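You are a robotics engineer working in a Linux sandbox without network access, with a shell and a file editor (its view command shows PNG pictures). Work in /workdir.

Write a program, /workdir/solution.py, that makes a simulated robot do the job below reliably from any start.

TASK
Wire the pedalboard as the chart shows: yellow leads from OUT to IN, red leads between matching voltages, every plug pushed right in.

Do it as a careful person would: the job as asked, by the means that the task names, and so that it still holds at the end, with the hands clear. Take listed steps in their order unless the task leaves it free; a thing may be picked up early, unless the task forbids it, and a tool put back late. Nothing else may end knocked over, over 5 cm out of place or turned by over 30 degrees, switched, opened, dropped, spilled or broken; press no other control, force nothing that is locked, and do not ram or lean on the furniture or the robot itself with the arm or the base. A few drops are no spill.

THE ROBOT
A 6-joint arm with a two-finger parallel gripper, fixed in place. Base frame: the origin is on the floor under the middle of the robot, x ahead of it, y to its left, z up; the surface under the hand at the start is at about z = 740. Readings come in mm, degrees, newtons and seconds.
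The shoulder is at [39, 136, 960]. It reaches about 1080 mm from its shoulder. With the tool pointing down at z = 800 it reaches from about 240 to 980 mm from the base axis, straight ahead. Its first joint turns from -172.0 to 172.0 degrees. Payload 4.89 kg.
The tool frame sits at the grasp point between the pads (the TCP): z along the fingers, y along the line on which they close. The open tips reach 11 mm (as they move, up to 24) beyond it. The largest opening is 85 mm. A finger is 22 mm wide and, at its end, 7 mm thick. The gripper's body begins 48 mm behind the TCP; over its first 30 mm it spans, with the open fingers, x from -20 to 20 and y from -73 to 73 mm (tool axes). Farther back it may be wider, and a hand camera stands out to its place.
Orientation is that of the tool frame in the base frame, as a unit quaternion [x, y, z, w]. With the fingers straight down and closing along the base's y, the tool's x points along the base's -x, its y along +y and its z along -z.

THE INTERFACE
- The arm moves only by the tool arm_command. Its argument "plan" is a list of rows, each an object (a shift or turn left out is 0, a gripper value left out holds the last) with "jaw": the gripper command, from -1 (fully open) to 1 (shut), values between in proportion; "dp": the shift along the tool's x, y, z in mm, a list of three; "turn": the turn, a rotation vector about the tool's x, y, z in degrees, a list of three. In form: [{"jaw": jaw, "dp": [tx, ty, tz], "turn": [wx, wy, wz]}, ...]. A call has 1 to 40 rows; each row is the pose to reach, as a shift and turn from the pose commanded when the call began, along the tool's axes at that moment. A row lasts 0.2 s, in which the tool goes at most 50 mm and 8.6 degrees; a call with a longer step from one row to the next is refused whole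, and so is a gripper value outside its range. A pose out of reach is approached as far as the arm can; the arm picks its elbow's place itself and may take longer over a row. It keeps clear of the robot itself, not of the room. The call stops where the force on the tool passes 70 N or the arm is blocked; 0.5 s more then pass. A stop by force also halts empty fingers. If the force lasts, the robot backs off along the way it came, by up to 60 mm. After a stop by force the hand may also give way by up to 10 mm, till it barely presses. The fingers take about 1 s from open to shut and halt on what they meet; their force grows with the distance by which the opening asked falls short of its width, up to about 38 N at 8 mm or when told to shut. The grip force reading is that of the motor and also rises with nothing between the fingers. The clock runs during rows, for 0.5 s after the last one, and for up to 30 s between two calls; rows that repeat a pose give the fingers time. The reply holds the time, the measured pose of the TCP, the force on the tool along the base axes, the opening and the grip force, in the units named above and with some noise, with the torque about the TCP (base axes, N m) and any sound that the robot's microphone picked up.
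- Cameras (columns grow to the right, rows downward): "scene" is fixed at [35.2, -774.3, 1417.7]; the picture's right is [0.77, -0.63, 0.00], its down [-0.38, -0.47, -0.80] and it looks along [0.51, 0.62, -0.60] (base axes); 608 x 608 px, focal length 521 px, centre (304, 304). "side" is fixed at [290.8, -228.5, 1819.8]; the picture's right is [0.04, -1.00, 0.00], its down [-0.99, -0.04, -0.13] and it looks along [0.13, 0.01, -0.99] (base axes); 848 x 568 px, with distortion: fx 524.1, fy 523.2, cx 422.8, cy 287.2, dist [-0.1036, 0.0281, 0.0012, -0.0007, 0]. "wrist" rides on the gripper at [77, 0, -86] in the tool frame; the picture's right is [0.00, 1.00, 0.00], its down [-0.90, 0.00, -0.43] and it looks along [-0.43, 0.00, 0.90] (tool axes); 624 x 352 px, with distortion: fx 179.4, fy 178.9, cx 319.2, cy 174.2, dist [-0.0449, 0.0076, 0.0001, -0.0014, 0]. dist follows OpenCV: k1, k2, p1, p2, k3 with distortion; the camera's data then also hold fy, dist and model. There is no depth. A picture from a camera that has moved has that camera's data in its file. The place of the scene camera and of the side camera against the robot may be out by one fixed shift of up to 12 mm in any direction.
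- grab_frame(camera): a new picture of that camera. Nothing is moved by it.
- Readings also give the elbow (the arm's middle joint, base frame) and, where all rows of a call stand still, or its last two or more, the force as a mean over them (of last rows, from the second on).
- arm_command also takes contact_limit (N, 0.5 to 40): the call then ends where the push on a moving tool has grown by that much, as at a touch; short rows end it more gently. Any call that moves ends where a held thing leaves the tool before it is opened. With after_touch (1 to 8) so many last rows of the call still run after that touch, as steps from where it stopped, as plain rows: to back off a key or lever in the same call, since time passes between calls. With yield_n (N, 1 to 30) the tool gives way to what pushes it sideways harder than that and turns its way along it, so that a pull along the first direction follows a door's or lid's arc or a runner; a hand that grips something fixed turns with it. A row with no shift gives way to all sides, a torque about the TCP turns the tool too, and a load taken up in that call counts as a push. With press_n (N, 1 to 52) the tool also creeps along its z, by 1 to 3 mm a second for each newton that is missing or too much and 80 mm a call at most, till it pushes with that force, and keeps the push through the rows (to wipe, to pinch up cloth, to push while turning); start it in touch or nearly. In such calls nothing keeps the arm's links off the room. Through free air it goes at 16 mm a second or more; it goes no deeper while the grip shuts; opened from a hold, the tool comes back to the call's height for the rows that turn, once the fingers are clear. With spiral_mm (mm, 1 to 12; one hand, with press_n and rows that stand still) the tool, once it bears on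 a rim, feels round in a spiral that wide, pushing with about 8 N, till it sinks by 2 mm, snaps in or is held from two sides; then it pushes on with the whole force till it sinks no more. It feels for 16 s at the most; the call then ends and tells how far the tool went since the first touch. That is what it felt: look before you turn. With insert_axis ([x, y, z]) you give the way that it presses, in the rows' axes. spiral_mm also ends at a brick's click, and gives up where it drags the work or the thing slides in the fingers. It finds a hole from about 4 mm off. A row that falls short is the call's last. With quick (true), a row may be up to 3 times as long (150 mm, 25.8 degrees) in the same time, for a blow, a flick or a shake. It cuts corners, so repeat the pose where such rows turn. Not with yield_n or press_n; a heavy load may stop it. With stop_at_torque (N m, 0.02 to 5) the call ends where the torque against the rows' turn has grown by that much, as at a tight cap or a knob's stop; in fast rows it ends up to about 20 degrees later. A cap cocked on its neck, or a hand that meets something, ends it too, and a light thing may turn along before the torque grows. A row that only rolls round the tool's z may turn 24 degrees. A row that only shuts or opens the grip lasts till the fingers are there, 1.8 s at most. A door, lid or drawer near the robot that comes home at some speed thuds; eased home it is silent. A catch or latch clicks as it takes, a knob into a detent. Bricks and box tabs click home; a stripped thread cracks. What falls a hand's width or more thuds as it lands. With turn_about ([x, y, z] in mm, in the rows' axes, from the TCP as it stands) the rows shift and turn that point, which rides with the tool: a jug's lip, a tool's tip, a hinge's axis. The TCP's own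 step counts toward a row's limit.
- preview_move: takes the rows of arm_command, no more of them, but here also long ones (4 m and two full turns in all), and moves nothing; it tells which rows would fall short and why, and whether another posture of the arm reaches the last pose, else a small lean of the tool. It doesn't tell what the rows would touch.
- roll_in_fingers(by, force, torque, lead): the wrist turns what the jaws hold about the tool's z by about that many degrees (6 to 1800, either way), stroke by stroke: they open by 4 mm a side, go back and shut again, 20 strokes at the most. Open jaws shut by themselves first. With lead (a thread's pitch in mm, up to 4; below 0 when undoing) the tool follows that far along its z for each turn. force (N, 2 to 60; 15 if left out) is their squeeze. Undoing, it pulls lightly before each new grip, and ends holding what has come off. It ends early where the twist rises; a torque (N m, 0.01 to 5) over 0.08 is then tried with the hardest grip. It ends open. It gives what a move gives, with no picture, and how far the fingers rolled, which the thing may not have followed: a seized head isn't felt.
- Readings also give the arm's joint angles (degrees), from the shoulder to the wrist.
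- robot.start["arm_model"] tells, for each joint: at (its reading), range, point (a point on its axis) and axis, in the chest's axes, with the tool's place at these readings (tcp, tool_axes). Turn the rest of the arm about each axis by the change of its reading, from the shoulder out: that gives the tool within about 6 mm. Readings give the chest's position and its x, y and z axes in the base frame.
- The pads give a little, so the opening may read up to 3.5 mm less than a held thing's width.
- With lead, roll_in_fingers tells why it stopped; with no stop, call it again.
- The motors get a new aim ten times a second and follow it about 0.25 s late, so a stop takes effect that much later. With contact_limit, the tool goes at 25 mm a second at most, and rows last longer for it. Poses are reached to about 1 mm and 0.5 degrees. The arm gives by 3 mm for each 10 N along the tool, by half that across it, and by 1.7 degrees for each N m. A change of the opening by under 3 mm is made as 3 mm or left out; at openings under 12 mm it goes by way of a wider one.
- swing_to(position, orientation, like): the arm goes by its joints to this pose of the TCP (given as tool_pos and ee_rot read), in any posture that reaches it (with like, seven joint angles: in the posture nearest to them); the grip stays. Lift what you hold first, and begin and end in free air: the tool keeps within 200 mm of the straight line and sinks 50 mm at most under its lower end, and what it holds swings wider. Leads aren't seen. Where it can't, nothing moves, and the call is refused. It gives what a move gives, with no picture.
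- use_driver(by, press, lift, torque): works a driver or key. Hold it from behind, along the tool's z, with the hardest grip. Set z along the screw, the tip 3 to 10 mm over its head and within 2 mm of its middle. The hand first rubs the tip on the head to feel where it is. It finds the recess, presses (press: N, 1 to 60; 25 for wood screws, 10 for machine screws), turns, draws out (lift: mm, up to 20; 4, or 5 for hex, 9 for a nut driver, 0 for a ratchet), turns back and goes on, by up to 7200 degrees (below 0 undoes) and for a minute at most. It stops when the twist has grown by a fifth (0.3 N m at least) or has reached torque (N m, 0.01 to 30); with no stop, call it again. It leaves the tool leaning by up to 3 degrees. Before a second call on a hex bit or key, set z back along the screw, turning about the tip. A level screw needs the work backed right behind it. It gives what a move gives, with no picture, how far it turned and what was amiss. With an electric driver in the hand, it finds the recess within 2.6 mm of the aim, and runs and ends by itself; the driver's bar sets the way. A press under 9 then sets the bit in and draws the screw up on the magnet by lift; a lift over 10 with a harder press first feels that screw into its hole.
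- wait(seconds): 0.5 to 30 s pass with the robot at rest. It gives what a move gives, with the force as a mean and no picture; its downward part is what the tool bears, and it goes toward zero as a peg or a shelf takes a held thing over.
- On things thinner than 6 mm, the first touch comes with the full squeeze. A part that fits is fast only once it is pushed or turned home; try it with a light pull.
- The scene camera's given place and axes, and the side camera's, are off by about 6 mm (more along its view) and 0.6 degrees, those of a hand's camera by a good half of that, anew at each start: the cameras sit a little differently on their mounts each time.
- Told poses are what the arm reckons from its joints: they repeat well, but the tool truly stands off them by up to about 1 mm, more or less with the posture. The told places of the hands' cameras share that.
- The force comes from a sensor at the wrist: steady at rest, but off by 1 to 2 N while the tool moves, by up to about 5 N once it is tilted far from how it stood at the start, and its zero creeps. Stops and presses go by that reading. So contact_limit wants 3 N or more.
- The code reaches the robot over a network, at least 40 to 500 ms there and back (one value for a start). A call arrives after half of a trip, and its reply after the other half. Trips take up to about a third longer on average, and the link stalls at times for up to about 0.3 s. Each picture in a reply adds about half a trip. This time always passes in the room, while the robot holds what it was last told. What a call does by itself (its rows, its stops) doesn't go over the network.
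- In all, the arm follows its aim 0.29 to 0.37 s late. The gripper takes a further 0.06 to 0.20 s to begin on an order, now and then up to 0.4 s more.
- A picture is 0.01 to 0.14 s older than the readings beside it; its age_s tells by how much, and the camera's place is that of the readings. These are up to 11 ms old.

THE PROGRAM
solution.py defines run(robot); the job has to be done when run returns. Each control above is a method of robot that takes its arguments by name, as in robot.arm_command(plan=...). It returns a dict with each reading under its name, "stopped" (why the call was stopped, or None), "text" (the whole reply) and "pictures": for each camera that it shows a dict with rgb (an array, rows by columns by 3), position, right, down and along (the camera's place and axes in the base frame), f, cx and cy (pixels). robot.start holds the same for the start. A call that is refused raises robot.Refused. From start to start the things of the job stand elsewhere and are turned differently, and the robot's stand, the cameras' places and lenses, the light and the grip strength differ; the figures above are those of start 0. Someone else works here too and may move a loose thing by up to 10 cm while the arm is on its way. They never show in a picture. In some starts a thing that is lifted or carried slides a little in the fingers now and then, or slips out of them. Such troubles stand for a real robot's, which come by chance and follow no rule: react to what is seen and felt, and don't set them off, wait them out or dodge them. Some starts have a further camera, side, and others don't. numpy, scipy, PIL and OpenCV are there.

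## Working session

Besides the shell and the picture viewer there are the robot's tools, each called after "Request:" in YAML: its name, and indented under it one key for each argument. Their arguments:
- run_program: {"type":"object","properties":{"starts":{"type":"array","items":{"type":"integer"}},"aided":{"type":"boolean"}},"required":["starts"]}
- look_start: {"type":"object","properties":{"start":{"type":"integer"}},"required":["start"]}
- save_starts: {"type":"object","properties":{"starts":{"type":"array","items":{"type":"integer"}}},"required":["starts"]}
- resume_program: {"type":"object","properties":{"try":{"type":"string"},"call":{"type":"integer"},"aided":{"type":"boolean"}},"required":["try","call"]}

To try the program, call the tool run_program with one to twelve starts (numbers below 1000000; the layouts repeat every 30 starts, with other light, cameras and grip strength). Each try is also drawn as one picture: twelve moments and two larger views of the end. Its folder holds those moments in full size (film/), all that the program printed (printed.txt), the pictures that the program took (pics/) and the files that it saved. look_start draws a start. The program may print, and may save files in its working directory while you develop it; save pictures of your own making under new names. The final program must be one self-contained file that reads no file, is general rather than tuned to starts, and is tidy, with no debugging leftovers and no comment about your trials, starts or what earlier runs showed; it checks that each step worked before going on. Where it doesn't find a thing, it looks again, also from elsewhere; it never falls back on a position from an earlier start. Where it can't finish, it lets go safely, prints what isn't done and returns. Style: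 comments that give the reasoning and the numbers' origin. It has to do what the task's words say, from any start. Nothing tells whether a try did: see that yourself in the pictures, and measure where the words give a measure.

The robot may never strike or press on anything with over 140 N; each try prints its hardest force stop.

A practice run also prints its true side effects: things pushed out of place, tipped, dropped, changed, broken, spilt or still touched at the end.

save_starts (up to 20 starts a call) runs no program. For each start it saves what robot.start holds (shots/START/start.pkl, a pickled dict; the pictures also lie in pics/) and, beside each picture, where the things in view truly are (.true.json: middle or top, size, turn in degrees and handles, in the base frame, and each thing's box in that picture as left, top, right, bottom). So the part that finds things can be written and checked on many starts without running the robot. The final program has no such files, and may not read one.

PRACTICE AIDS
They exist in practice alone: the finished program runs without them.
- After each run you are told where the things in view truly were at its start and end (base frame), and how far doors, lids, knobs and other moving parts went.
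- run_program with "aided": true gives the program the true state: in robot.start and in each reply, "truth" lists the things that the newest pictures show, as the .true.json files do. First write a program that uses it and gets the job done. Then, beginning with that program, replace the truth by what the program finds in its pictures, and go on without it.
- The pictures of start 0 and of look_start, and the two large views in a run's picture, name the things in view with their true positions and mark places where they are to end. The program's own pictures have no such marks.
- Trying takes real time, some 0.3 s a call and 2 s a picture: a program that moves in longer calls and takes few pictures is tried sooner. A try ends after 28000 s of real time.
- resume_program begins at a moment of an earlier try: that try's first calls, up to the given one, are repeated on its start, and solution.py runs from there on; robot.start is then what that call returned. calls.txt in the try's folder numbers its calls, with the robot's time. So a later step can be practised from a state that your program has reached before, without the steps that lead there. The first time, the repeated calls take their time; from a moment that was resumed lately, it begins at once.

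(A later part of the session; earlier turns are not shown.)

```bash
cd /workdir && cat src/40_arm.py && sed -n 1,300p src/50_job.py
```

```text
# ---------------------------------------------------------------------------------------------
# The robot.
# ---------------------------------------------------------------------------------------------
class Setback(Exception):
    """A step didn't work; whoever catches this looks again and makes a new plan."""


class Arm:
    """Absolute poses on top of the robot's relative rows. pose is the one last commanded."""

    def __init__(self, robot):
        self.robot = robot
        self.reading = robot.start
        self.pose = self.measured
        self.opening = OPEN
        self.astray = False         # whether the robot's commanded pose may be off ours
        self.tare = np.zeros(3)     # the force reading with nothing touched
        self.snapped = False        # whether a plug was heard to snap home since this was reset
        self.correction, self.gains = np.zeros(6), 1.0      # of the hand camera

    @property
    def measured(self):
        return (np.array(self.reading['tool_pos'], float),
                Rotation.from_quat(self.reading['ee_rot']).as_matrix())

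    @property
    def force(self):
        return np.array(self.reading.get('mean force', self.reading['ft_force']), float)

    @property
    def load(self):
        return self.force - self.tare

    @property
    def width(self):
        return self.reading['gripper_width']

    def rows(self, positions, rots):
        position, rot = self.pose
        turns = Rotation.from_matrix(rot.T @ rots).as_rotvec(degrees=True)
        return [{'dp': shift.tolist(), 'turn': turn.tolist(), 'jaw': 1.0 - 2.0 * self.opening / OPEN}
                for shift, turn in zip((positions - position) @ rot, turns)]

    def command(self, positions, rots, **options):
        """One call. True if it ran through all of its rows."""
        self.reading = self.robot.arm_command(plan=self.rows(positions, rots), **options)
        self.snapped |= any(line.startswith('heard') and 'snap' in line
                            for line in self.reading['text'].splitlines())
        whole = not self.reading['stopped'] and 'out of reach' not in self.reading['text']
        self.pose = positions[-1], rots[-1]
        if not whole or 'press_n' in options:
            self.pose, self.astray = self.measured, True
        trace(self, len(positions), options)  # DEV
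        return whole

    def resync(self):
        """In free air: counts from where the tool is, which takes out the arm's 1 mm of error.

        After a stop our commanded pose may be off the robot's, turn and all.
        """
        if self.astray:
            self.shift(np.zeros(3), settle=2)
            log('RESYNC', (self.measured[0] - self.pose[0]).round(1))  # DEV
        self.pose = self.measured if self.astray else (self.measured[0], self.pose[1])
        self.astray = False

    def move(self, *poses, step=45.0, turn=8.0, settle=0, **options):
        """Straight legs through the poses. True if the arm got there without a stop."""
        positions, rots = interpolate([self.pose, *poses], step, turn)
        order = np.concatenate([np.arange(len(positions)), np.full(settle, len(positions) - 1)])
        while len(order):
            # A call takes 40 rows, and a row's turn is ambiguous from half a turn on.
            turned = Rotation.from_matrix(self.pose[1].T @ rots[order[:40]]).magnitude() > np.radians(170)
            count = np.argmax(turned) if turned.any() else 40
            if not self.command(positions[order[:count]], rots[order[:count]], **options):
                return False
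            order = order[count:]
        return True

    def shift(self, by, **options):
        return self.move((self.pose[0] + by, self.pose[1]), **options)

    def grip(self, opening):
        self.opening = opening
        self.shift(np.zeros(3), settle=1)

    def look(self, camera='wrist'):
        reply = self.robot.grab_frame(camera=camera)
        picture = reply['pictures'][camera]
        self.truth = reply.get('truth')  # DEV
        keep(self, picture, camera)  # DEV
        return self.view(picture, camera)

    def view(self, picture, camera):
        if camera != 'wrist':
            return View(picture)
        return View(picture, (self.measured, self.width), self.correction, self.gains)


# ---------------------------------------------------------------------------------------------
# Looking for things.
# ---------------------------------------------------------------------------------------------
class Lookout:
    """Moves the arm about and finds the board and the plugs."""

    def __init__(self, robot):
        self.arm = Arm(robot)
        self.room = None
        self.held = None        # the plug between the fingers, in the tool frame
        self.started = set()    # sockets in which a plug was left standing, not yet right in
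        self.loose = []         # the free plugs that were last seen on the table
        self.scans = []         # views of the table, the newest last

    def move(self, *poses, **options):
        whole = self.arm.move(*poses, **options)
        if self.held and self.arm.width < 2 * self.held.kind.radius - 4:
            self.held = None
            raise Setback('the plug slipped out of the fingers')
        if not whole:
            raise Setback(f'a move ended early ({self.arm.reading["stopped"]})')

    def travel(self, goal, anchor=None, hang=0.0, skip=(), via=(), settle=1):
        self.arm.resync()
        load = self.held and Load(self.held, anchor, hang)
        corners = plan_route(self.room, self.arm.pose, goal, max(self.arm.opening, 12.0), load, skip, via)
        if not corners:
            raise Setback('no free route')
        # Each corner is given twice, for the arm to catch up; a hanging plug wants a gentle pace.
        self.move(*[corner for corner in corners[:-1] for _ in range(2)], goal,
                  step=30.0 if self.held else 45.0, settle=settle)

    def look_at(self, target, distance, wish, earlier=()):
        """The view that scores most by wish(sights), at least 25 degrees off the earlier views."""
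        def score(sights):
            same = [sights @ unit(target - view.position) > np.cos(np.radians(25)) for view in earlier]
            return wish(sights) - 5.0 * np.sum(same, 0)

        pose = plan_view(self.room, target, distance, self.arm.opening, self.arm.pose, score)
        if pose is None:
            raise Setback('no viewpoint')
        self.travel(pose)
        return self.arm.look()

    def look_down_at(self, target, distance, earlier=()):
        return self.look_at(target, distance, lambda sights: -3 * sights[:, 2], earlier)

    def look_across(self, plug, earlier):
        """A close view from the side that adds most to an earlier view of the plug."""
        before = unit(plug.middle - earlier.position)
        return self.look_at(plug.middle, 150.0, lambda sights: 1.5 * np.abs(np.cross(sights, plug.axis) @ before),
                            [earlier])

    def locate_board(self):
        """Finds the board and the chart, and calibrates the hand camera on the board's sockets."""
        arm = self.arm
        views = [arm.view(picture, camera) for camera, picture in arm.robot.start['pictures'].items()]
        lookouts = [(np.array([480.0, y, 1100.0]), hand_rotation(180.0, -20.0)) for y in (-100, 150, -350)]
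        for lookout in lookouts:
            board, quality = find_board(views)
            if quality > 0.55:
                self.room = Room(board, find_chart(views, board)[0])
                close = []
                # From the front, the right, steeply and the left: u, v, distance, azimuth, pitch.
                for u, v, distance, azimuth, pitch in ((0, 20, 230, 180, 10), (70, 10, 190, 115, 25),
                                                       (0, 10, 175, 180, -25), (-70, 10, 190, 245, 25)):
                    pose = viewpoint(board.to_base([u, v, 0]), distance, board.facing + azimuth, pitch)
                    with suppress(Setback):
                        self.travel(pose)
                        close.append(arm.look())
                board, correction, sightings, misfit = calibrate(close, board)
                log('CAL', board.origin.round(1), round(board.facing, 1), correction.round(1), sightings, round(misfit, 2))  # DEV
                if sightings >= 20 and misfit < 0.4:
                    self.room.board, arm.correction = board, correction
                    arm.gains = white_balance(close, board)
                    return
            arm.shift(max(1100.0 - arm.pose[0][2], 0.0) * UP)
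            arm.move(lookout, settle=1)
            views = [arm.look(), arm.look('scene')]
        raise Setback('the pedalboard was not found')

    def relocate_board(self):
        """Follows a board that has been pushed, by the jacks at its two ends, which stay open."""
        room, ends = self.room, ('ECHO OUT', 'FUZZ IN')
        views = [self.look_down_at(room.board.socket(name), 260.0) for name in ends]
        x, y, z = room.board.origin
        span = np.arange(-120.0, 121.0, 12.0)
        rough = find_pattern(views, board_pattern(), z, x + span, y + span, room.board.facing + span[::2] / 5)[0]
        names = [name for name in SOCKETS if name not in room.seated and name not in self.started]
        sightings = [(name, pixel, view) for view in views
                     for name, pixel in spot_sockets(view, rough, names, 8).items()]
        if not sightings or np.ptp([SOCKETS[name][0] for name, _, _ in sightings]) < 150:
            return

        def misfit(values):
            board = Frame([*values[:2], z], values[2])
            return np.concatenate([view.project(board.socket(name)) - pixel for name, pixel, view in sightings])

        x, y, facing = least_squares(misfit, [*rough.origin[:2], rough.facing], loss='soft_l1', f_scale=0.5).x
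        board = Frame([x, y, z], facing)
        log('BOARD AT', (board.origin - room.board.origin).round(1), round(facing - room.board.facing, 2), len(sightings), (rough.origin - board.origin).round(1))  # DEV
        if max(np.linalg.norm(board.socket(name) - room.board.socket(name)) for name in ends) > 1.5:
            room.board = board

    def scan_table(self, kind, u, v):
        """Looks down at this part of the table: {each plug that lies there: its views}."""
        board, height = self.room.board, kind.radius - BOARD_HEIGHT
        view = self.look_down_at(board.to_base([u, v, height]), 240.0)
        self.scans = [*self.scans[-7:], view]
        points = board.to_base(box_points((u - 190, v - 190, height), (u + 190, v + 190, height), 2.5))
        points = points[self.room.distance(points) > 3]
        plugs = [plug for plug in find_plugs([view], kind, points, True) if self.in_plain_sight(view, plug)]
        log('SCAN', kind.colour, round(u), round(v), [show(self.room, p) for p in plugs])  # DEV
        return {plug: [view] for plug in plugs}

    def in_plain_sight(self, view, plug):
        """False for what is seen on the board or the chart, and only seems to lie on the table."""
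        line = plug.middle + np.linspace(0.03, 0.9, 40)[:, None] * (view.position - plug.middle)
        return self.room.distance(line).min() > 0

    def scan_board(self, kind, u, v):
        """The same for a part of the board, where a plug may lie or lean any way, so it takes two views."""
        room, views = self.room, []
        for _ in range(2):
            views.append(self.look_down_at(room.board.to_base([u, v, 10]), 190.0, views))
        points = room.board.to_base(box_points((u - 120, v - 120, -58), (u + 120, v + 120, 60), 3.5))
        points = points[blob_response(views, kind, points) > 0.2]
        plugs = [plug for plug in find_plugs(views, kind, points[room.distance(points) > 3], False, 4)
                 if room.distance(plug.middle[None])[0] > 2]
        log('BOARD', kind.colour, round(u), round(v), [show(room, p) for p in plugs])  # DEV
        return {plug: views for plug in plugs}

    def scan(self, kind, u, v):
        return (self.scan_board if abs(u) < 215 and abs(v) < 110 else self.scan_table)(kind, u, v)

    def find_lead(self, kind, count):
        """The easiest plug of count leads that are not plugged in anywhere, and its views."""
        side = 1 if kind is YELLOW else -1
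        places = [(side * 340, -40), (side * 340, 130), (side * 520, 30), (side * 130, 0), (-side * 130, 0), (0, 0),
                  (side * 110, -170), (-side * 110, -170), (side * 150, 200), (-side * 150, 200),
                  (-side * 340, -40), (-side * 340, 130)]
        known = [plug.middle for plug in self.loose if plug.kind is kind]
        if known:
            places.insert(0, tuple(self.room.board.to_local(np.mean(known, 0))[:2]))
        found = {}
        for index, place in enumerate(places):
            with suppress(Setback):
                found.update({plug: views for plug, views in self.scan(kind, *place).items()
                              if plug.quality > 0.65 and all(apart(plug, other) for other in found)})
            if len(found) >= 2 * count or (found and index):
                self.loose, choices = list(found), {}
                for plug, views in found.items():
                    grasp = plan_grasp(self.room, plug, self.others(plug), views)
                    # The rearmost red ones go first, which clears the table where free ends are laid.
                    rear = 0.03 * self.room.board.to_local(plug.middle)[1] * (kind is RED)
                    if grasp:
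                        choices[plug] = grasp.score + 25 * min(plug.quality, 1.0) + rear + 50 * grasp.direct
                if choices:
                    plug = max(choices, key=choices.get)
                    return plug, found[plug]
        raise Setback(f'no free {kind.colour} lead was found')

    def find_free_end(self, first, guess):
        """The other plug of the lead that is in this socket, and its views. guess: where it was left."""
        room, kind = self.room, guess.kind
        anchor = room.plug_in(first, kind).tail
        u, v = SOCKETS[first]
        around = [(u, 0), (u - 90, 30), (u + 90, 30), (np.copysign(300, u), 0), (u, 190), (u, -170)]
        for place in [room.board.to_local(guess.middle)[:2], *around]:
            found = {}
            with suppress(Setback):
                found = self.scan(kind, *place)

            def doubt(plug):
                # Leads that haven't been used lie where they lay, their two plugs side by side.
                old = any(not apart(plug, other) and plug.axis @ other.axis > 0.9 for other in self.loose)
                paired = any(abs(np.linalg.norm(plug.middle - other.middle) - 42) < 6 and plug.axis @ other.axis > 0.97
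                             for other in found)
                return (min(np.linalg.norm(plug.middle - guess.middle), 100) + 20 * (1 - plug.axis @ guess.axis)
                        + 150 * old + 70 * paired + 150 * max(0.8 - plug.quality, 0))

            near = [plug for plug in found if np.linalg.norm(plug.tail - anchor) < kind.cord and doubt(plug) < 150]
            if near:
                plug = min(near, key=doubt)
                self.loose = [other for other in found if other is not plug] or self.loose
                return plug, found[plug]
        raise Setback(f'the free end of the lead in {first} was not found')

    def others(self, plug):
        return [other for other in self.loose if apart(plug, other)]

    def refit(self, views, plug, reach):
        """The plug as all these views show it; taken to lie flat where it nearly does."""
        found = find_plugs(views, plug.kind, plug.middle + box_points([-reach] * 3, [reach] * 3, 2.0), False, 1)
        fitted = max([fit_free(views, plug), *found], key=lambda p: p.quality)
        if fitted.quality < 0.55 or np.linalg.norm(fitted.middle - plug.middle) > 2 * reach:
            log('LOST', show(self.room, plug), show(self.room, fitted))  # DEV
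            raise Setback('the plug is not where it was')
        flat = self.room.table + plug.kind.radius
        log('FIT', len(views), show(self.room, fitted))  # DEV
        if fitted.middle[2] < flat + 1.5 and abs(fitted.axis[2]) < 0.06:
            level = Plug(plug.kind, np.append(fitted.middle[:2], flat), unit(fitted.axis * (1, 1, 0)))
            fitted = fit_lying(views, level)
        return fitted


# ---------------------------------------------------------------------------------------------
# Handling plugs.
# ---------------------------------------------------------------------------------------------
HOVER = 4.0             # a pin's height over its socket before it goes in
STIFFNESS = 2.9         # N for each mm that the arm is asked past a contact
GRIP_PUSH = 18.0        # N; from about 21 N on a barrel slides through the pads
MOST_PUSH = 55.0        # N; a push fit takes 45 N at most
TUG = 7.0               # N; a cord that pulls this hard has caught, and from 15 N on it drags the board
PROUD = 3.0             # plugs that have snapped home look up to 2.2 mm higher than flush


class Handler(Lookout):
    """Takes plugs, puts them down and plugs them in."""

    def ease_to(self, pose):
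        """The last few mm to a pose close to something hard. At speed a touch would be a blow."""
        if not self.arm.move(pose, step=5.0, settle=1, contact_limit=8.0):
            if np.linalg.norm(self.arm.measured[0] - pose[0]) > 3.0:
                raise Setback('something is in the way')

    def pick(self, plug, views, wish=None, skip=()):
        """Takes a plug that these views show, after measuring it from close by.

        Returns where it was, and whether it is held in a way that it can be plugged in.
        """
        arm, room = self.arm, self.room
        arm.opening = work_opening(plug.kind)
        if len(views) < 2 and plug.middle[2] < room.table + 20:
            views = [*views, self.look_across(plug, views[0])]
            plug = self.refit(views, plug, 8.0)
        grasp = plan_grasp(room, plug, self.others(plug), views, wish, skip)
        if grasp:
            self.travel(shifted(grasp.pose, grasp.approach), skip=skip)
            views = [*views, arm.look()]
            plug = self.refit(views, plug, 5.0)
            grasp = plan_grasp(room, plug, self.others(plug), views, azimuth_of(grasp.pose[1][:, 0]), skip)
        if not grasp:
            raise Setback('no room to take the plug')
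        self.shut_on(plug, grasp, skip)
        self.loose = self.others(plug)
        return plug, grasp.direct

    def shut_on(self, plug, grasp, skip):
        arm, kind = self.arm, plug.kind
        log('GRASP', round(grasp.score, 1), hand_angles(*grasp.pose).round(), np.degrees(np.arccos(plug.axis @ grasp.pose[1][:, 2])).round(), grasp.direct, true_miss(self, plug))  # DEV
        if np.linalg.norm(grasp.pose[0] + grasp.approach - arm.pose[0]) > 10:
            self.travel(shifted(grasp.pose, grasp.approach), skip=skip)
        arm.resync()
        self.move(shifted(grasp.pose, grasp.approach / 3), step=20.0)
        self.ease_to(grasp.pose)
        held, arm.tare = plug.to_tool(arm.measured), arm.force
        arm.grip(0.0)
        if abs(arm.width - 2 * kind.radius) > 1.5:
            raise Setback(f'the fingers shut to {arm.width:.0f} mm')
        # The pads have centred the plug and turned it into their plane.
        self.held = Plug(kind, held.middle * (1, 0, 1), unit(held.axis * (1, 0, 1)))

    def let_go(self):
        """Opens the fingers a little, and rises clear of what they held."""
        self.held = None
        self.arm.grip(work_opening(YELLOW))
        self.arm.move(shifted(self.arm.pose, 20 * UP), step=20.0)
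        self.arm.move(shifted(self.arm.pose, 10 * UP - 25 * self.arm.pose[1][:, 2]))

    def carry_lead(self, goal, settle):
        """Lifts a whole lead by the plug that is held until it hangs free, then takes it to the goal."""
        room, hang = self.room, self.held.kind.hang
        here = self.arm.pose[0]
        beneath = room.board.origin[2] if room.board_distance(np.append(here[:2], 790.0)) < 20 else room.table
        via = [np.append(here[:2], max(here[2], beneath + hang + 45))]
        sides = np.sign(room.board.to_local([here, goal[0]])[:, 0])
        if self.held.kind is RED and sides[0] != sides[1]:
            # To the far side it goes in front of the sockets, where nothing stands high.
            via += [room.board.to_base([230 * side, -60, hang + 50]) for side in sides]
        self.travel(goal, hang=hang, via=via, settle=settle)

    def put_down(self):
        """Lays the lead that is held where it is easy to take."""
        way = plan_put_down(self.room, self.held, self.arm.pose[0], self.loose, self.scans)
        if way is None:
            raise Setback('no room to put the lead down')
        self.carry_lead(way[0], 3)
        self.move(way[1], step=15.0)
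        self.ease_to(way[2])
        self.loose.append(self.held.to_base(self.arm.measured))
        log('PUT', show(self.room, self.loose[-1]))  # DEV
        self.let_go()

    def check_hold(self):
        """Follows a plug that has slid along in the fingers. Returns the view."""
        view = self.arm.look()
        offset = axial_offset(view, self.held.to_base(self.arm.measured))
        log('HOLD', offset, in_hand(self))  # DEV
        if offset is None:
```

```bash
cd /workdir && sed -n 300,650p src/50_job.py; cat src/dev.py
```

```text
        if offset is None:
            raise Setback('the plug sits askew in the fingers')
        self.held = self.held.moved(offset * self.held.axis)
        return view

    def over(self, name, lean, height):
        """The pose with the held plug's pin this high over a socket."""
        return upright_pose(self.held, self.room.board.socket(name) + (self.held.kind.pin + height) * UP, lean)

    def pin_offset(self, name):
        """From a socket's mouth to the tip of the held plug, by the arm's readings."""
        return self.held.to_base(self.arm.measured).tip - self.room.board.socket(name)

    def standing_in(self, view, name, kind):
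        """The plug that stands upright in this socket, right in or not, if the view shows one."""
        plug = self.room.plug_in(name, kind)
        offset = axial_offset(view, plug, kind.pin + 4)
        if offset is None:
            log('STANDING none')  # DEV
            return None
        plug = plug.moved(offset * plug.axis)
        across = unit(np.cross(UP, view.position - plug.middle))[None]
        fitted = fit_plug([view], plug, across, across)
        log('STANDING', name, offset, ((fitted.tip - plug.tip) @ across[0]).round(1), round(fitted.quality, 2), true_miss(self, plug))  # DEV
        if offset > 0.12 * kind.pin - kind.pin and np.linalg.norm(fitted.tip - plug.tip) < 3:
            return plug
        return None

    def find_hole(self, name, lean):
        """Starts the pin in its socket. On the rim it doesn't sink under a second, harder push."""
        arm = self.arm
        arm.resync()
        arm.tare, arm.snapped = arm.force, False
        self.move(self.over(name, lean, HOVER), self.over(name, lean, -3.0), step=8.0, settle=1)
        first = self.pin_offset(name)[2]
        self.move(self.over(name, lean, -7.0), step=8.0, settle=1)
        rim = self.pin_offset(name)[2]
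        log('PROBE', round(first, 1), round(rim, 1), arm.load.round(1))  # DEV
        if first - rim > 0.6:
            return
        self.move(self.over(name, lean, rim + 1.0))
        arm.shift(np.zeros(3), settle=4, press_n=10, spiral_mm=7, insert_axis=(-UP @ arm.pose[1]).tolist())
        offset = self.pin_offset(name)
        log('SPIRAL', offset.round(1))  # DEV
        if offset[2] > rim - 3.0 and np.linalg.norm(offset[:2]) > 3.0:
            self.move(shifted(arm.pose, 4 * HOVER * UP))
            arm.resync()
            raise Setback(f'the pin did not find {name}')

    def push_down(self, most, longest):
        """Pushes in steps of at most longest, until the plug snaps home or bears the most force."""
        arm, start = self.arm, self.arm.measured[0][2]
        for _ in range(30):
            missing = (GRIP_PUSH if arm.snapped else most) - arm.load[2]
            if missing < 3 or start - arm.measured[0][2] > YELLOW.pin:
                break
            # A side load jams the pin, so the hand gives way to it: the arm takes 7 N for a mm.
            step = arm.load * (1, 1, 0) / 7 - min(missing / STIFFNESS + 1, longest) * UP
            self.move(shifted(arm.pose, step), settle=2)
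            log('PUSH', round(start - arm.measured[0][2], 1), arm.load.round(1), arm.snapped)  # DEV
        self.move(shifted(arm.pose, max(arm.load[2], 0.0) / STIFFNESS * UP), settle=1)

    def push_in(self, name):
        """Pushes in the held plug, whose pin is started in this socket, and lets go."""
        arm, kind = self.arm, self.held.kind
        self.push_down(GRIP_PUSH, 8.0)
        if not arm.snapped:
            self.check_hold()
            if self.pin_offset(name)[2] > -2.0:
                self.move(shifted(arm.pose, 4 * HOVER * UP))
                raise Setback(f'the plug does not enter {name}')
        self.held = None
        self.started.add(name)
        arm.grip(2 * kind.radius + 8)
        arm.resync()
        self.confirm(name, kind)

    def plug_in(self, name, lean):
        """From over a socket: puts the held plug right in and lets go."""
        self.find_hole(name, lean)
        self.push_in(name)

    def push_standing(self, name, kind):
        """Pushes in a plug that was left standing in this socket, if it is still there."""
        arm, room, skip = self.arm, self.room, (name,)
        arm.opening = work_opening(kind)
        plug = room.plug_in(name, kind).moved(0.75 * kind.pin * UP)
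        grasp = plan_grasp(room, plug, [], [], room.board.facing + 180.0, skip)
        if not grasp:
            raise Setback(f'no room to take the plug in {name}')
        self.travel(shifted(grasp.pose, grasp.approach), skip=skip)
        standing = self.standing_in(arm.look(), name, kind)
        if not standing:
            self.started.remove(name)
            return
        self.shut_on(standing, grasp._replace(pose=shifted(grasp.pose, standing.middle - plug.middle)), skip)
        arm.snapped = False
        self.push_in(name)

    def confirm(self, name, kind):
        """With the open fingers round a plug that was pushed in: sees that it is right in."""
        arm, home, rot = self.arm, self.room.plug_in(name, kind), self.arm.pose[1]
        # With the pads beside the boot, the camera sees all of the barrel.
        beside_boot = (home.tail - 2 * UP - rot @ (PAD, 0, TIP), rot)
        for attempt in range(4):
            self.move(beside_boot, step=20.0, turn=5.0, settle=1)
            plug = self.standing_in(arm.look(), name, kind)
            if plug:
                right_in = (plug.middle - home.middle)[2] < PROUD and (arm.snapped or attempt > 0)
            else:       # a cord may hide it
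                right_in = arm.snapped
            if right_in or not plug or attempt == 3:
                break
            self.press_home(plug)
        self.move(shifted(arm.pose, 10 * UP - 45 * rot[:, 2]))
        if not right_in:
            raise Setback(f'the plug is not home in {name}')
        self.started.remove(name)
        self.room.seated[name] = kind

    def press_home(self, plug):
        """Shut on the boot, the fingers bear on the barrel's shoulder, and can push with any force.

        They lean just enough for the cord to pass the palm, with their lower corners on the axis.
        """
        arm, opening = self.arm, self.arm.opening
        rot = hand_rotation(hand_angles(*arm.pose)[0], -20.0)
        shoulder = plug.tail - plug.kind.boot * UP
        self.move((shoulder + 3 * UP - rot @ (PAD - 1, 0, TIP), rot), step=10.0, turn=5.0, settle=2)
        arm.tare, arm.snapped = arm.force, False
        arm.grip(0.0)
        log('PRESS', arm.width)  # DEV
        if 4.5 < arm.width < 10:        # on the boot, not on the cord or the barrel
            self.push_down(MOST_PUSH, 4.0)
        arm.grip(opening)


# ---------------------------------------------------------------------------------------------
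# The job.
# ---------------------------------------------------------------------------------------------
TRIES = 4


class Job(Handler):
    def __init__(self, robot):
        super().__init__(robot)
        self.free_end = None        # where the other plug of a lead that is half plugged in was left

    def take_lead(self, kind, count):
        """Takes a plug of a free lead, after laying the lead nearer if it is out of easy reach."""
        for _ in range(3):
            if self.pick(*self.find_lead(kind, count))[1]:
                return
            self.put_down()
        raise Setback(f'no {kind.colour} plug can be taken the right way round')

    def lead_along(self, way, name, lean):
        """Takes a lead's second plug along a way to its socket and plugs it in, or else takes it back."""
        try:
            for pose in way[1:]:        # leg by leg, as the force reading drifts with the hand's tilt
                self.move(pose, step=20.0, contact_limit=TUG)
            self.move(way[-1], settle=2)
            self.check_hold()
            self.plug_in(name, lean)
        except Setback:
            if self.held:
                positions, rots = interpolate([shifted(way[0], 3 * UP)] * 2 + way[1:], 20.0)
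                here = np.argmin(np.linalg.norm(positions - self.arm.pose[0], axis=1)
                                 + 50 * np.linalg.norm(rots - self.arm.pose[1], axis=(1, 2)))
                self.move(*list(zip(positions, rots))[here::-1], settle=1)
                self.free_end = self.held.to_base(self.arm.measured)
                self.let_go()
            raise

    # ----------------------------------------------------------------------------- patch leads
    def find_partner(self, view):
        """The other plug of the patch lead that is held upright. It hangs beside it, pin down."""
        held, rot = self.held.to_base(self.arm.measured), self.arm.measured[1]
        places = grid(np.arange(-80, 81, 2.5), np.arange(-70, 16, 2.5))
        places = places[np.abs(places[:, 0]) > 17]
        points = held.middle - 8 * unit(rot[:, 0] * (1, 1, 0)) + places[:, :1] * rot[:, 1] + places[:, 1:] * UP
        points = points[np.argsort(-blob_response([view], YELLOW, points))[:150]]
        tilts = np.radians(np.arange(-40, 41, 8))[:, None]
        middles, tried = np.broadcast_arrays(points[:, None], np.sin(tilts) * rot[:, 1] - np.cos(tilts) * UP)
        scores = plug_quality([view], YELLOW, middles, tried)
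        best = np.unravel_index(np.argmax(scores), scores.shape)
        partner = fit_plug([view], Plug(YELLOW, middles[best], tried[best]), np.eye(3), rot[:, 1][None], 0.1)
        if partner.quality < 0.55:
            log('NO PARTNER', show(self.room, partner))  # DEV
            return None
        partner = fit_hanging(view, partner)
        log('PARTNER', ((partner.tip - held.tip) @ self.room.board.rot).round(), show(self.room, partner), true_miss(self, partner))  # DEV
        return partner

    def see_partner(self):
        partner = self.find_partner(self.check_hold())
        if partner is None:
            raise Setback("the lead's other plug is not in sight")
        return partner

    def start_patch(self, pair):
        """Lets the hanging plug of a patch lead drop into its socket, then plugs in the one held.

        Set down anywhere else, the stiff cord would push it over, often in between two pedals.
        """
        arm, room, board = self.arm, self.room, self.room.board
        middle = (board.socket(pair[0]) + board.socket(pair[1])) / 2
        front = board.facing + 180.0
        self.carry_lead(upright_pose(self.held, middle + 115 * UP, plan_lean(room, self.held, pair[0], front)[1]), 4)
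        partner = self.see_partner().to_tool(arm.measured)
        side = np.sign(arm.measured[1] @ partner.middle @ board.u)
        name, other = pair if side > 0 else pair[::-1]
        lean = plan_lean(room, self.held, name, front - 10 * side)[1]
        socket, aim = board.socket(other), board.socket(other) + 15 * UP
        for _ in range(8):
            rot = self.over(name, lean, 0.0)[1]
            above = (aim - rot @ partner.tip, rot)
            # Its swing takes two seconds, ten rows, to die away.
            self.move(shifted(above, 15 * UP), above, step=15.0, settle=10)
            for _ in range(4):
                partner = self.see_partner()
                error, partner = aim - partner.tip, partner.to_tool(arm.measured)
                if np.linalg.norm(error[:2]) < 1.3:
                    break
                self.move(shifted(arm.pose, error), step=12.0, settle=10)
            self.move(shifted(arm.pose, (error[2] - 35) * UP), step=10.0, settle=3)
            view = arm.look()
            landed = self.find_partner(view)
            hover = self.over(name, lean, HOVER)
            self.move((np.append(hover[0][:2], arm.pose[0][2]), hover[1]), hover, step=8.0, settle=10)
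            if self.standing_in(self.check_hold(), other, YELLOW):
                self.started.add(other)
                self.plug_in(name, lean)
                return
            if landed:      # its tip was on the pedal, which tells its distance better than its size
                sight = landed.tip - view.position
                miss = view.position + sight * (socket[2] - view.position[2]) / sight[2] - socket
                log('MISS', (miss @ board.rot).round(1))  # DEV
                aim = aim - miss * min(0.8, 4.0 / np.linalg.norm(miss))
            self.move(shifted(arm.pose, 75 * UP), step=15.0)
        raise Setback(f'the hanging plug did not drop into {other}')

    def finish_patch(self, first, name):
        """For a second plug that has not stayed in its jack."""
        arm, room, board = self.arm, self.room, self.room.board
        front = board.facing + 180.0
        plug, views = self.find_free_end(first, room.plug_in(name, YELLOW).moved(20 * UP))
        plug, direct = self.pick(plug, views, front, (name,))
        lean = plan_lean(room, self.held, name, front, skip=(name,))[1]
        lifted = shifted(arm.pose, max(board.origin[2] + 2 * HOVER - plug.tip[2], 5.0) * UP)
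        corners = plan_route(room, lifted, self.over(name, lean, HOVER), 14.0,
                             Load(self.held, room.plug_in(first, YELLOW).tail), (name,))
        if not direct or not corners:
            raise Setback('no way from the free end to its socket')
        self.lead_along([arm.pose, lifted, *corners], name, lean)

    # ----------------------------------------------------------------------------- power leads
    def start_feed(self, name):
        """Plugs in the held end of a power lead, and on the way lays the other on the table.

        Left to hang, that end would drop between the pedals and the pack, out of the fingers' reach.
        """
        self.free_end = plan_laying(self.room, name, self.loose, self.scans[-2:], self.held)
        if self.free_end is None:
            raise Setback('no room to lay a free end')
        log('LAY', show(self.room, self.free_end))  # DEV
        lean = plan_lean(self.room, self.held, name, azimuth_of(-self.free_end.axis), 60)[1]
        way = plan_drag(self.room, self.held, self.free_end, self.over(name, lean, HOVER))
        if way is None:
            raise Setback('no way to lay the free end')
        self.carry_lead(way[0], 4)
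        self.move(*way[1:], step=20.0, settle=2)
        self.check_hold()
        self.plug_in(name, lean)

    def finish_feed(self, first, name):
        arm, room, board = self.arm, self.room, self.room.board
        anchor = room.plug_in(first, RED).tail
        self.free_end, direct = self.pick(*self.find_free_end(first, self.free_end))
        lifted = shifted(arm.pose, 60 * UP + 15 * unit((anchor - self.free_end.tail) * (1, 1, 0)))
        if not direct:
            self.free_end = plan_laying(room, first, self.loose, self.scans[-2:]) or self.free_end
            down = lying_pose(self.held, self.free_end.middle + 2 * UP, azimuth_of(self.free_end.axis))
            self.move(lifted, step=20.0)
            self.travel(shifted(down, 30 * UP), anchor)
            self.move(down, step=15.0, settle=1)
            raise Setback('the free end had to be laid again')
        lean = plan_lean(room, self.held, name, azimuth_of(board.socket(name) - anchor))[1]
        corners = plan_carry(room, lifted, self.over(name, lean, HOVER), Load(self.held, anchor))
        if not corners:
            raise Setback('no way from the free end to its socket')
        self.lead_along([arm.pose, lifted, *corners], name, lean)

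    # ----------------------------------------------------------------------------- the whole
    def wire(self, kind, pair, count):
        """Does what is left to do for one pair of sockets; count leads of the kind are not yet done."""
        seated = self.room.seated
        self.arm.opening = work_opening(kind)
        if not any(name in seated or name in self.started for name in pair):
            self.take_lead(kind, count)
            if kind is YELLOW:
                self.start_patch(pair)
            else:
                self.start_feed(pair[0])
        for name in pair:
            if name in self.started:
                self.push_standing(name, kind)
        first, second = sorted(pair, key=lambda name: name not in seated)
        if first not in seated:
            raise Setback('the lead has come out again')
        if second not in seated:
            (self.finish_patch if kind is YELLOW else self.finish_feed)(first, second)

    def recover(self, pair):
        """After a setback: empties the hand and lifts it clear."""
        if self.held and not any(name in self.room.seated for name in pair):
            self.started -= set(pair)
            with suppress(Setback):
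                self.put_down()
        if self.arm.opening < work_opening(RED):
            self.let_go()
        with suppress(Setback):
            self.relocate_board()

    def wire_all(self):
        for kind, pairs in ((YELLOW, PATCHES), (RED, FEEDS)):
            for index, pair in enumerate(pairs):
                for _ in range(TRIES):
                    try:
                        self.wire(kind, pair, len(pairs) - index)
                        break
                    except Setback as setback:
                        log('SETBACK', pair, setback)  # DEV
                        print(pair[0], setback)  # DEV
                        self.arm.look()  # DEV
                        self.recover(pair)


def run(robot):
    job = Job(robot)
    job.locate_board()
    job.wire_all()
    job.travel((job.room.board.to_base([0, -120, 260]), hand_rotation(180.0, 0.0)))
    job.arm.look()  # DEV
    job.relocate_board()  # DEV
    print(len(job.room.seated), 'in')
import pickle as _pk, time as _tm
_KEPT=[0]; _T=[_tm.time(),_tm.process_time()]
_LOG=[None]
def log(*a):
    if _LOG[0] is None: _LOG[0]=open('log.txt','a',buffering=1)
    print(*a,file=_LOG[0])
_STD=('time','tool_pos','ee_rot','ft_force','torque','gripper_width','gripper_force','joint angles','elbow','chest position','chest axes',"joints allow a turn about the tool's z of",'mean force')
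def trace(arm,n,options):
    L=arm.reading; extra=[l[:150] for l in L['text'].split('\n') if l.split(':')[0] not in _STD+('stops so far',)]
    o={k:(np.round(v,2).tolist() if not isinstance(v,bool) else v) for k,v in options.items() if k!='insert_axis'}
    now=[_tm.time(),_tm.process_time()]
    log('   t%.0f (%.1f/%.1f) %dr'%(L['time'],now[0]-_T[0],now[1]-_T[1],n),o or '','p',L['tool_pos'],'F',arm.force.round(1).tolist(),'w',L['gripper_width'],'e%.1f/%.2f'%(np.linalg.norm(arm.measured[0]-arm.pose[0]),np.degrees(Rotation.from_matrix(arm.measured[1].T@arm.pose[1]).magnitude())),extra or '')
    _T[:]=now
def keep(arm,picture,camera):
    _KEPT[0]+=1
    d={k:v for k,v in picture.items() if k!='rgb'}
    d['jpg']=cv2.imencode('.png',picture['rgb'])[1]
    d.update(camera=camera,correction=arm.correction,gains=arm.gains,tool=arm.measured,width=arm.width,time=arm.reading['time'],truth=getattr(arm,'truth',None))
    _pk.dump(d,open('k%03d.pkl'%_KEPT[0],'wb')); log('   k%03d'%_KEPT[0],camera)

def show(room,p):
    m=room.board.to_local(p.middle); a=p.axis@room.board.rot
    return '(%.0f %.0f %.1f az%.0f el%.0f q%.2f)'%(*m,np.degrees(np.arctan2(-a[0],a[1]))%360,np.degrees(np.arcsin(a[2])),p.quality)

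def _true(job,p):
    T=[t for t in (getattr(job.arm,'truth',None) or []) if t['name'].startswith(p.kind.colour) and t['name'].endswith('plug')]
    c=p.middle+p.axis*(10 if p.kind is YELLOW else 0)
    T=[t for t in T if np.linalg.norm(t['centre']-c)<25]
    return (min(T,key=lambda t:np.linalg.norm(t['centre']-c)),c) if T else (None,c)
def in_hand(job):
    t,c=_true(job,job.held.to_base(job.arm.measured)); r=job.arm.measured[1]
    return '' if t is None else 'true: out %.1f up %.1f tilt %d'%((t['centre']-c)@unit(r[:,0]*(1,1,0)),(t['centre']-c)[2],t['tilt'])
def true_miss(job,p):
    t,c=_true(job,p)
    return '' if t is None else 'err %s at %s tilt %d'%(((c-t['centre'])@job.room.board.rot).round(1),job.room.board.to_local(t['centre']).round(),t['tilt'])
```

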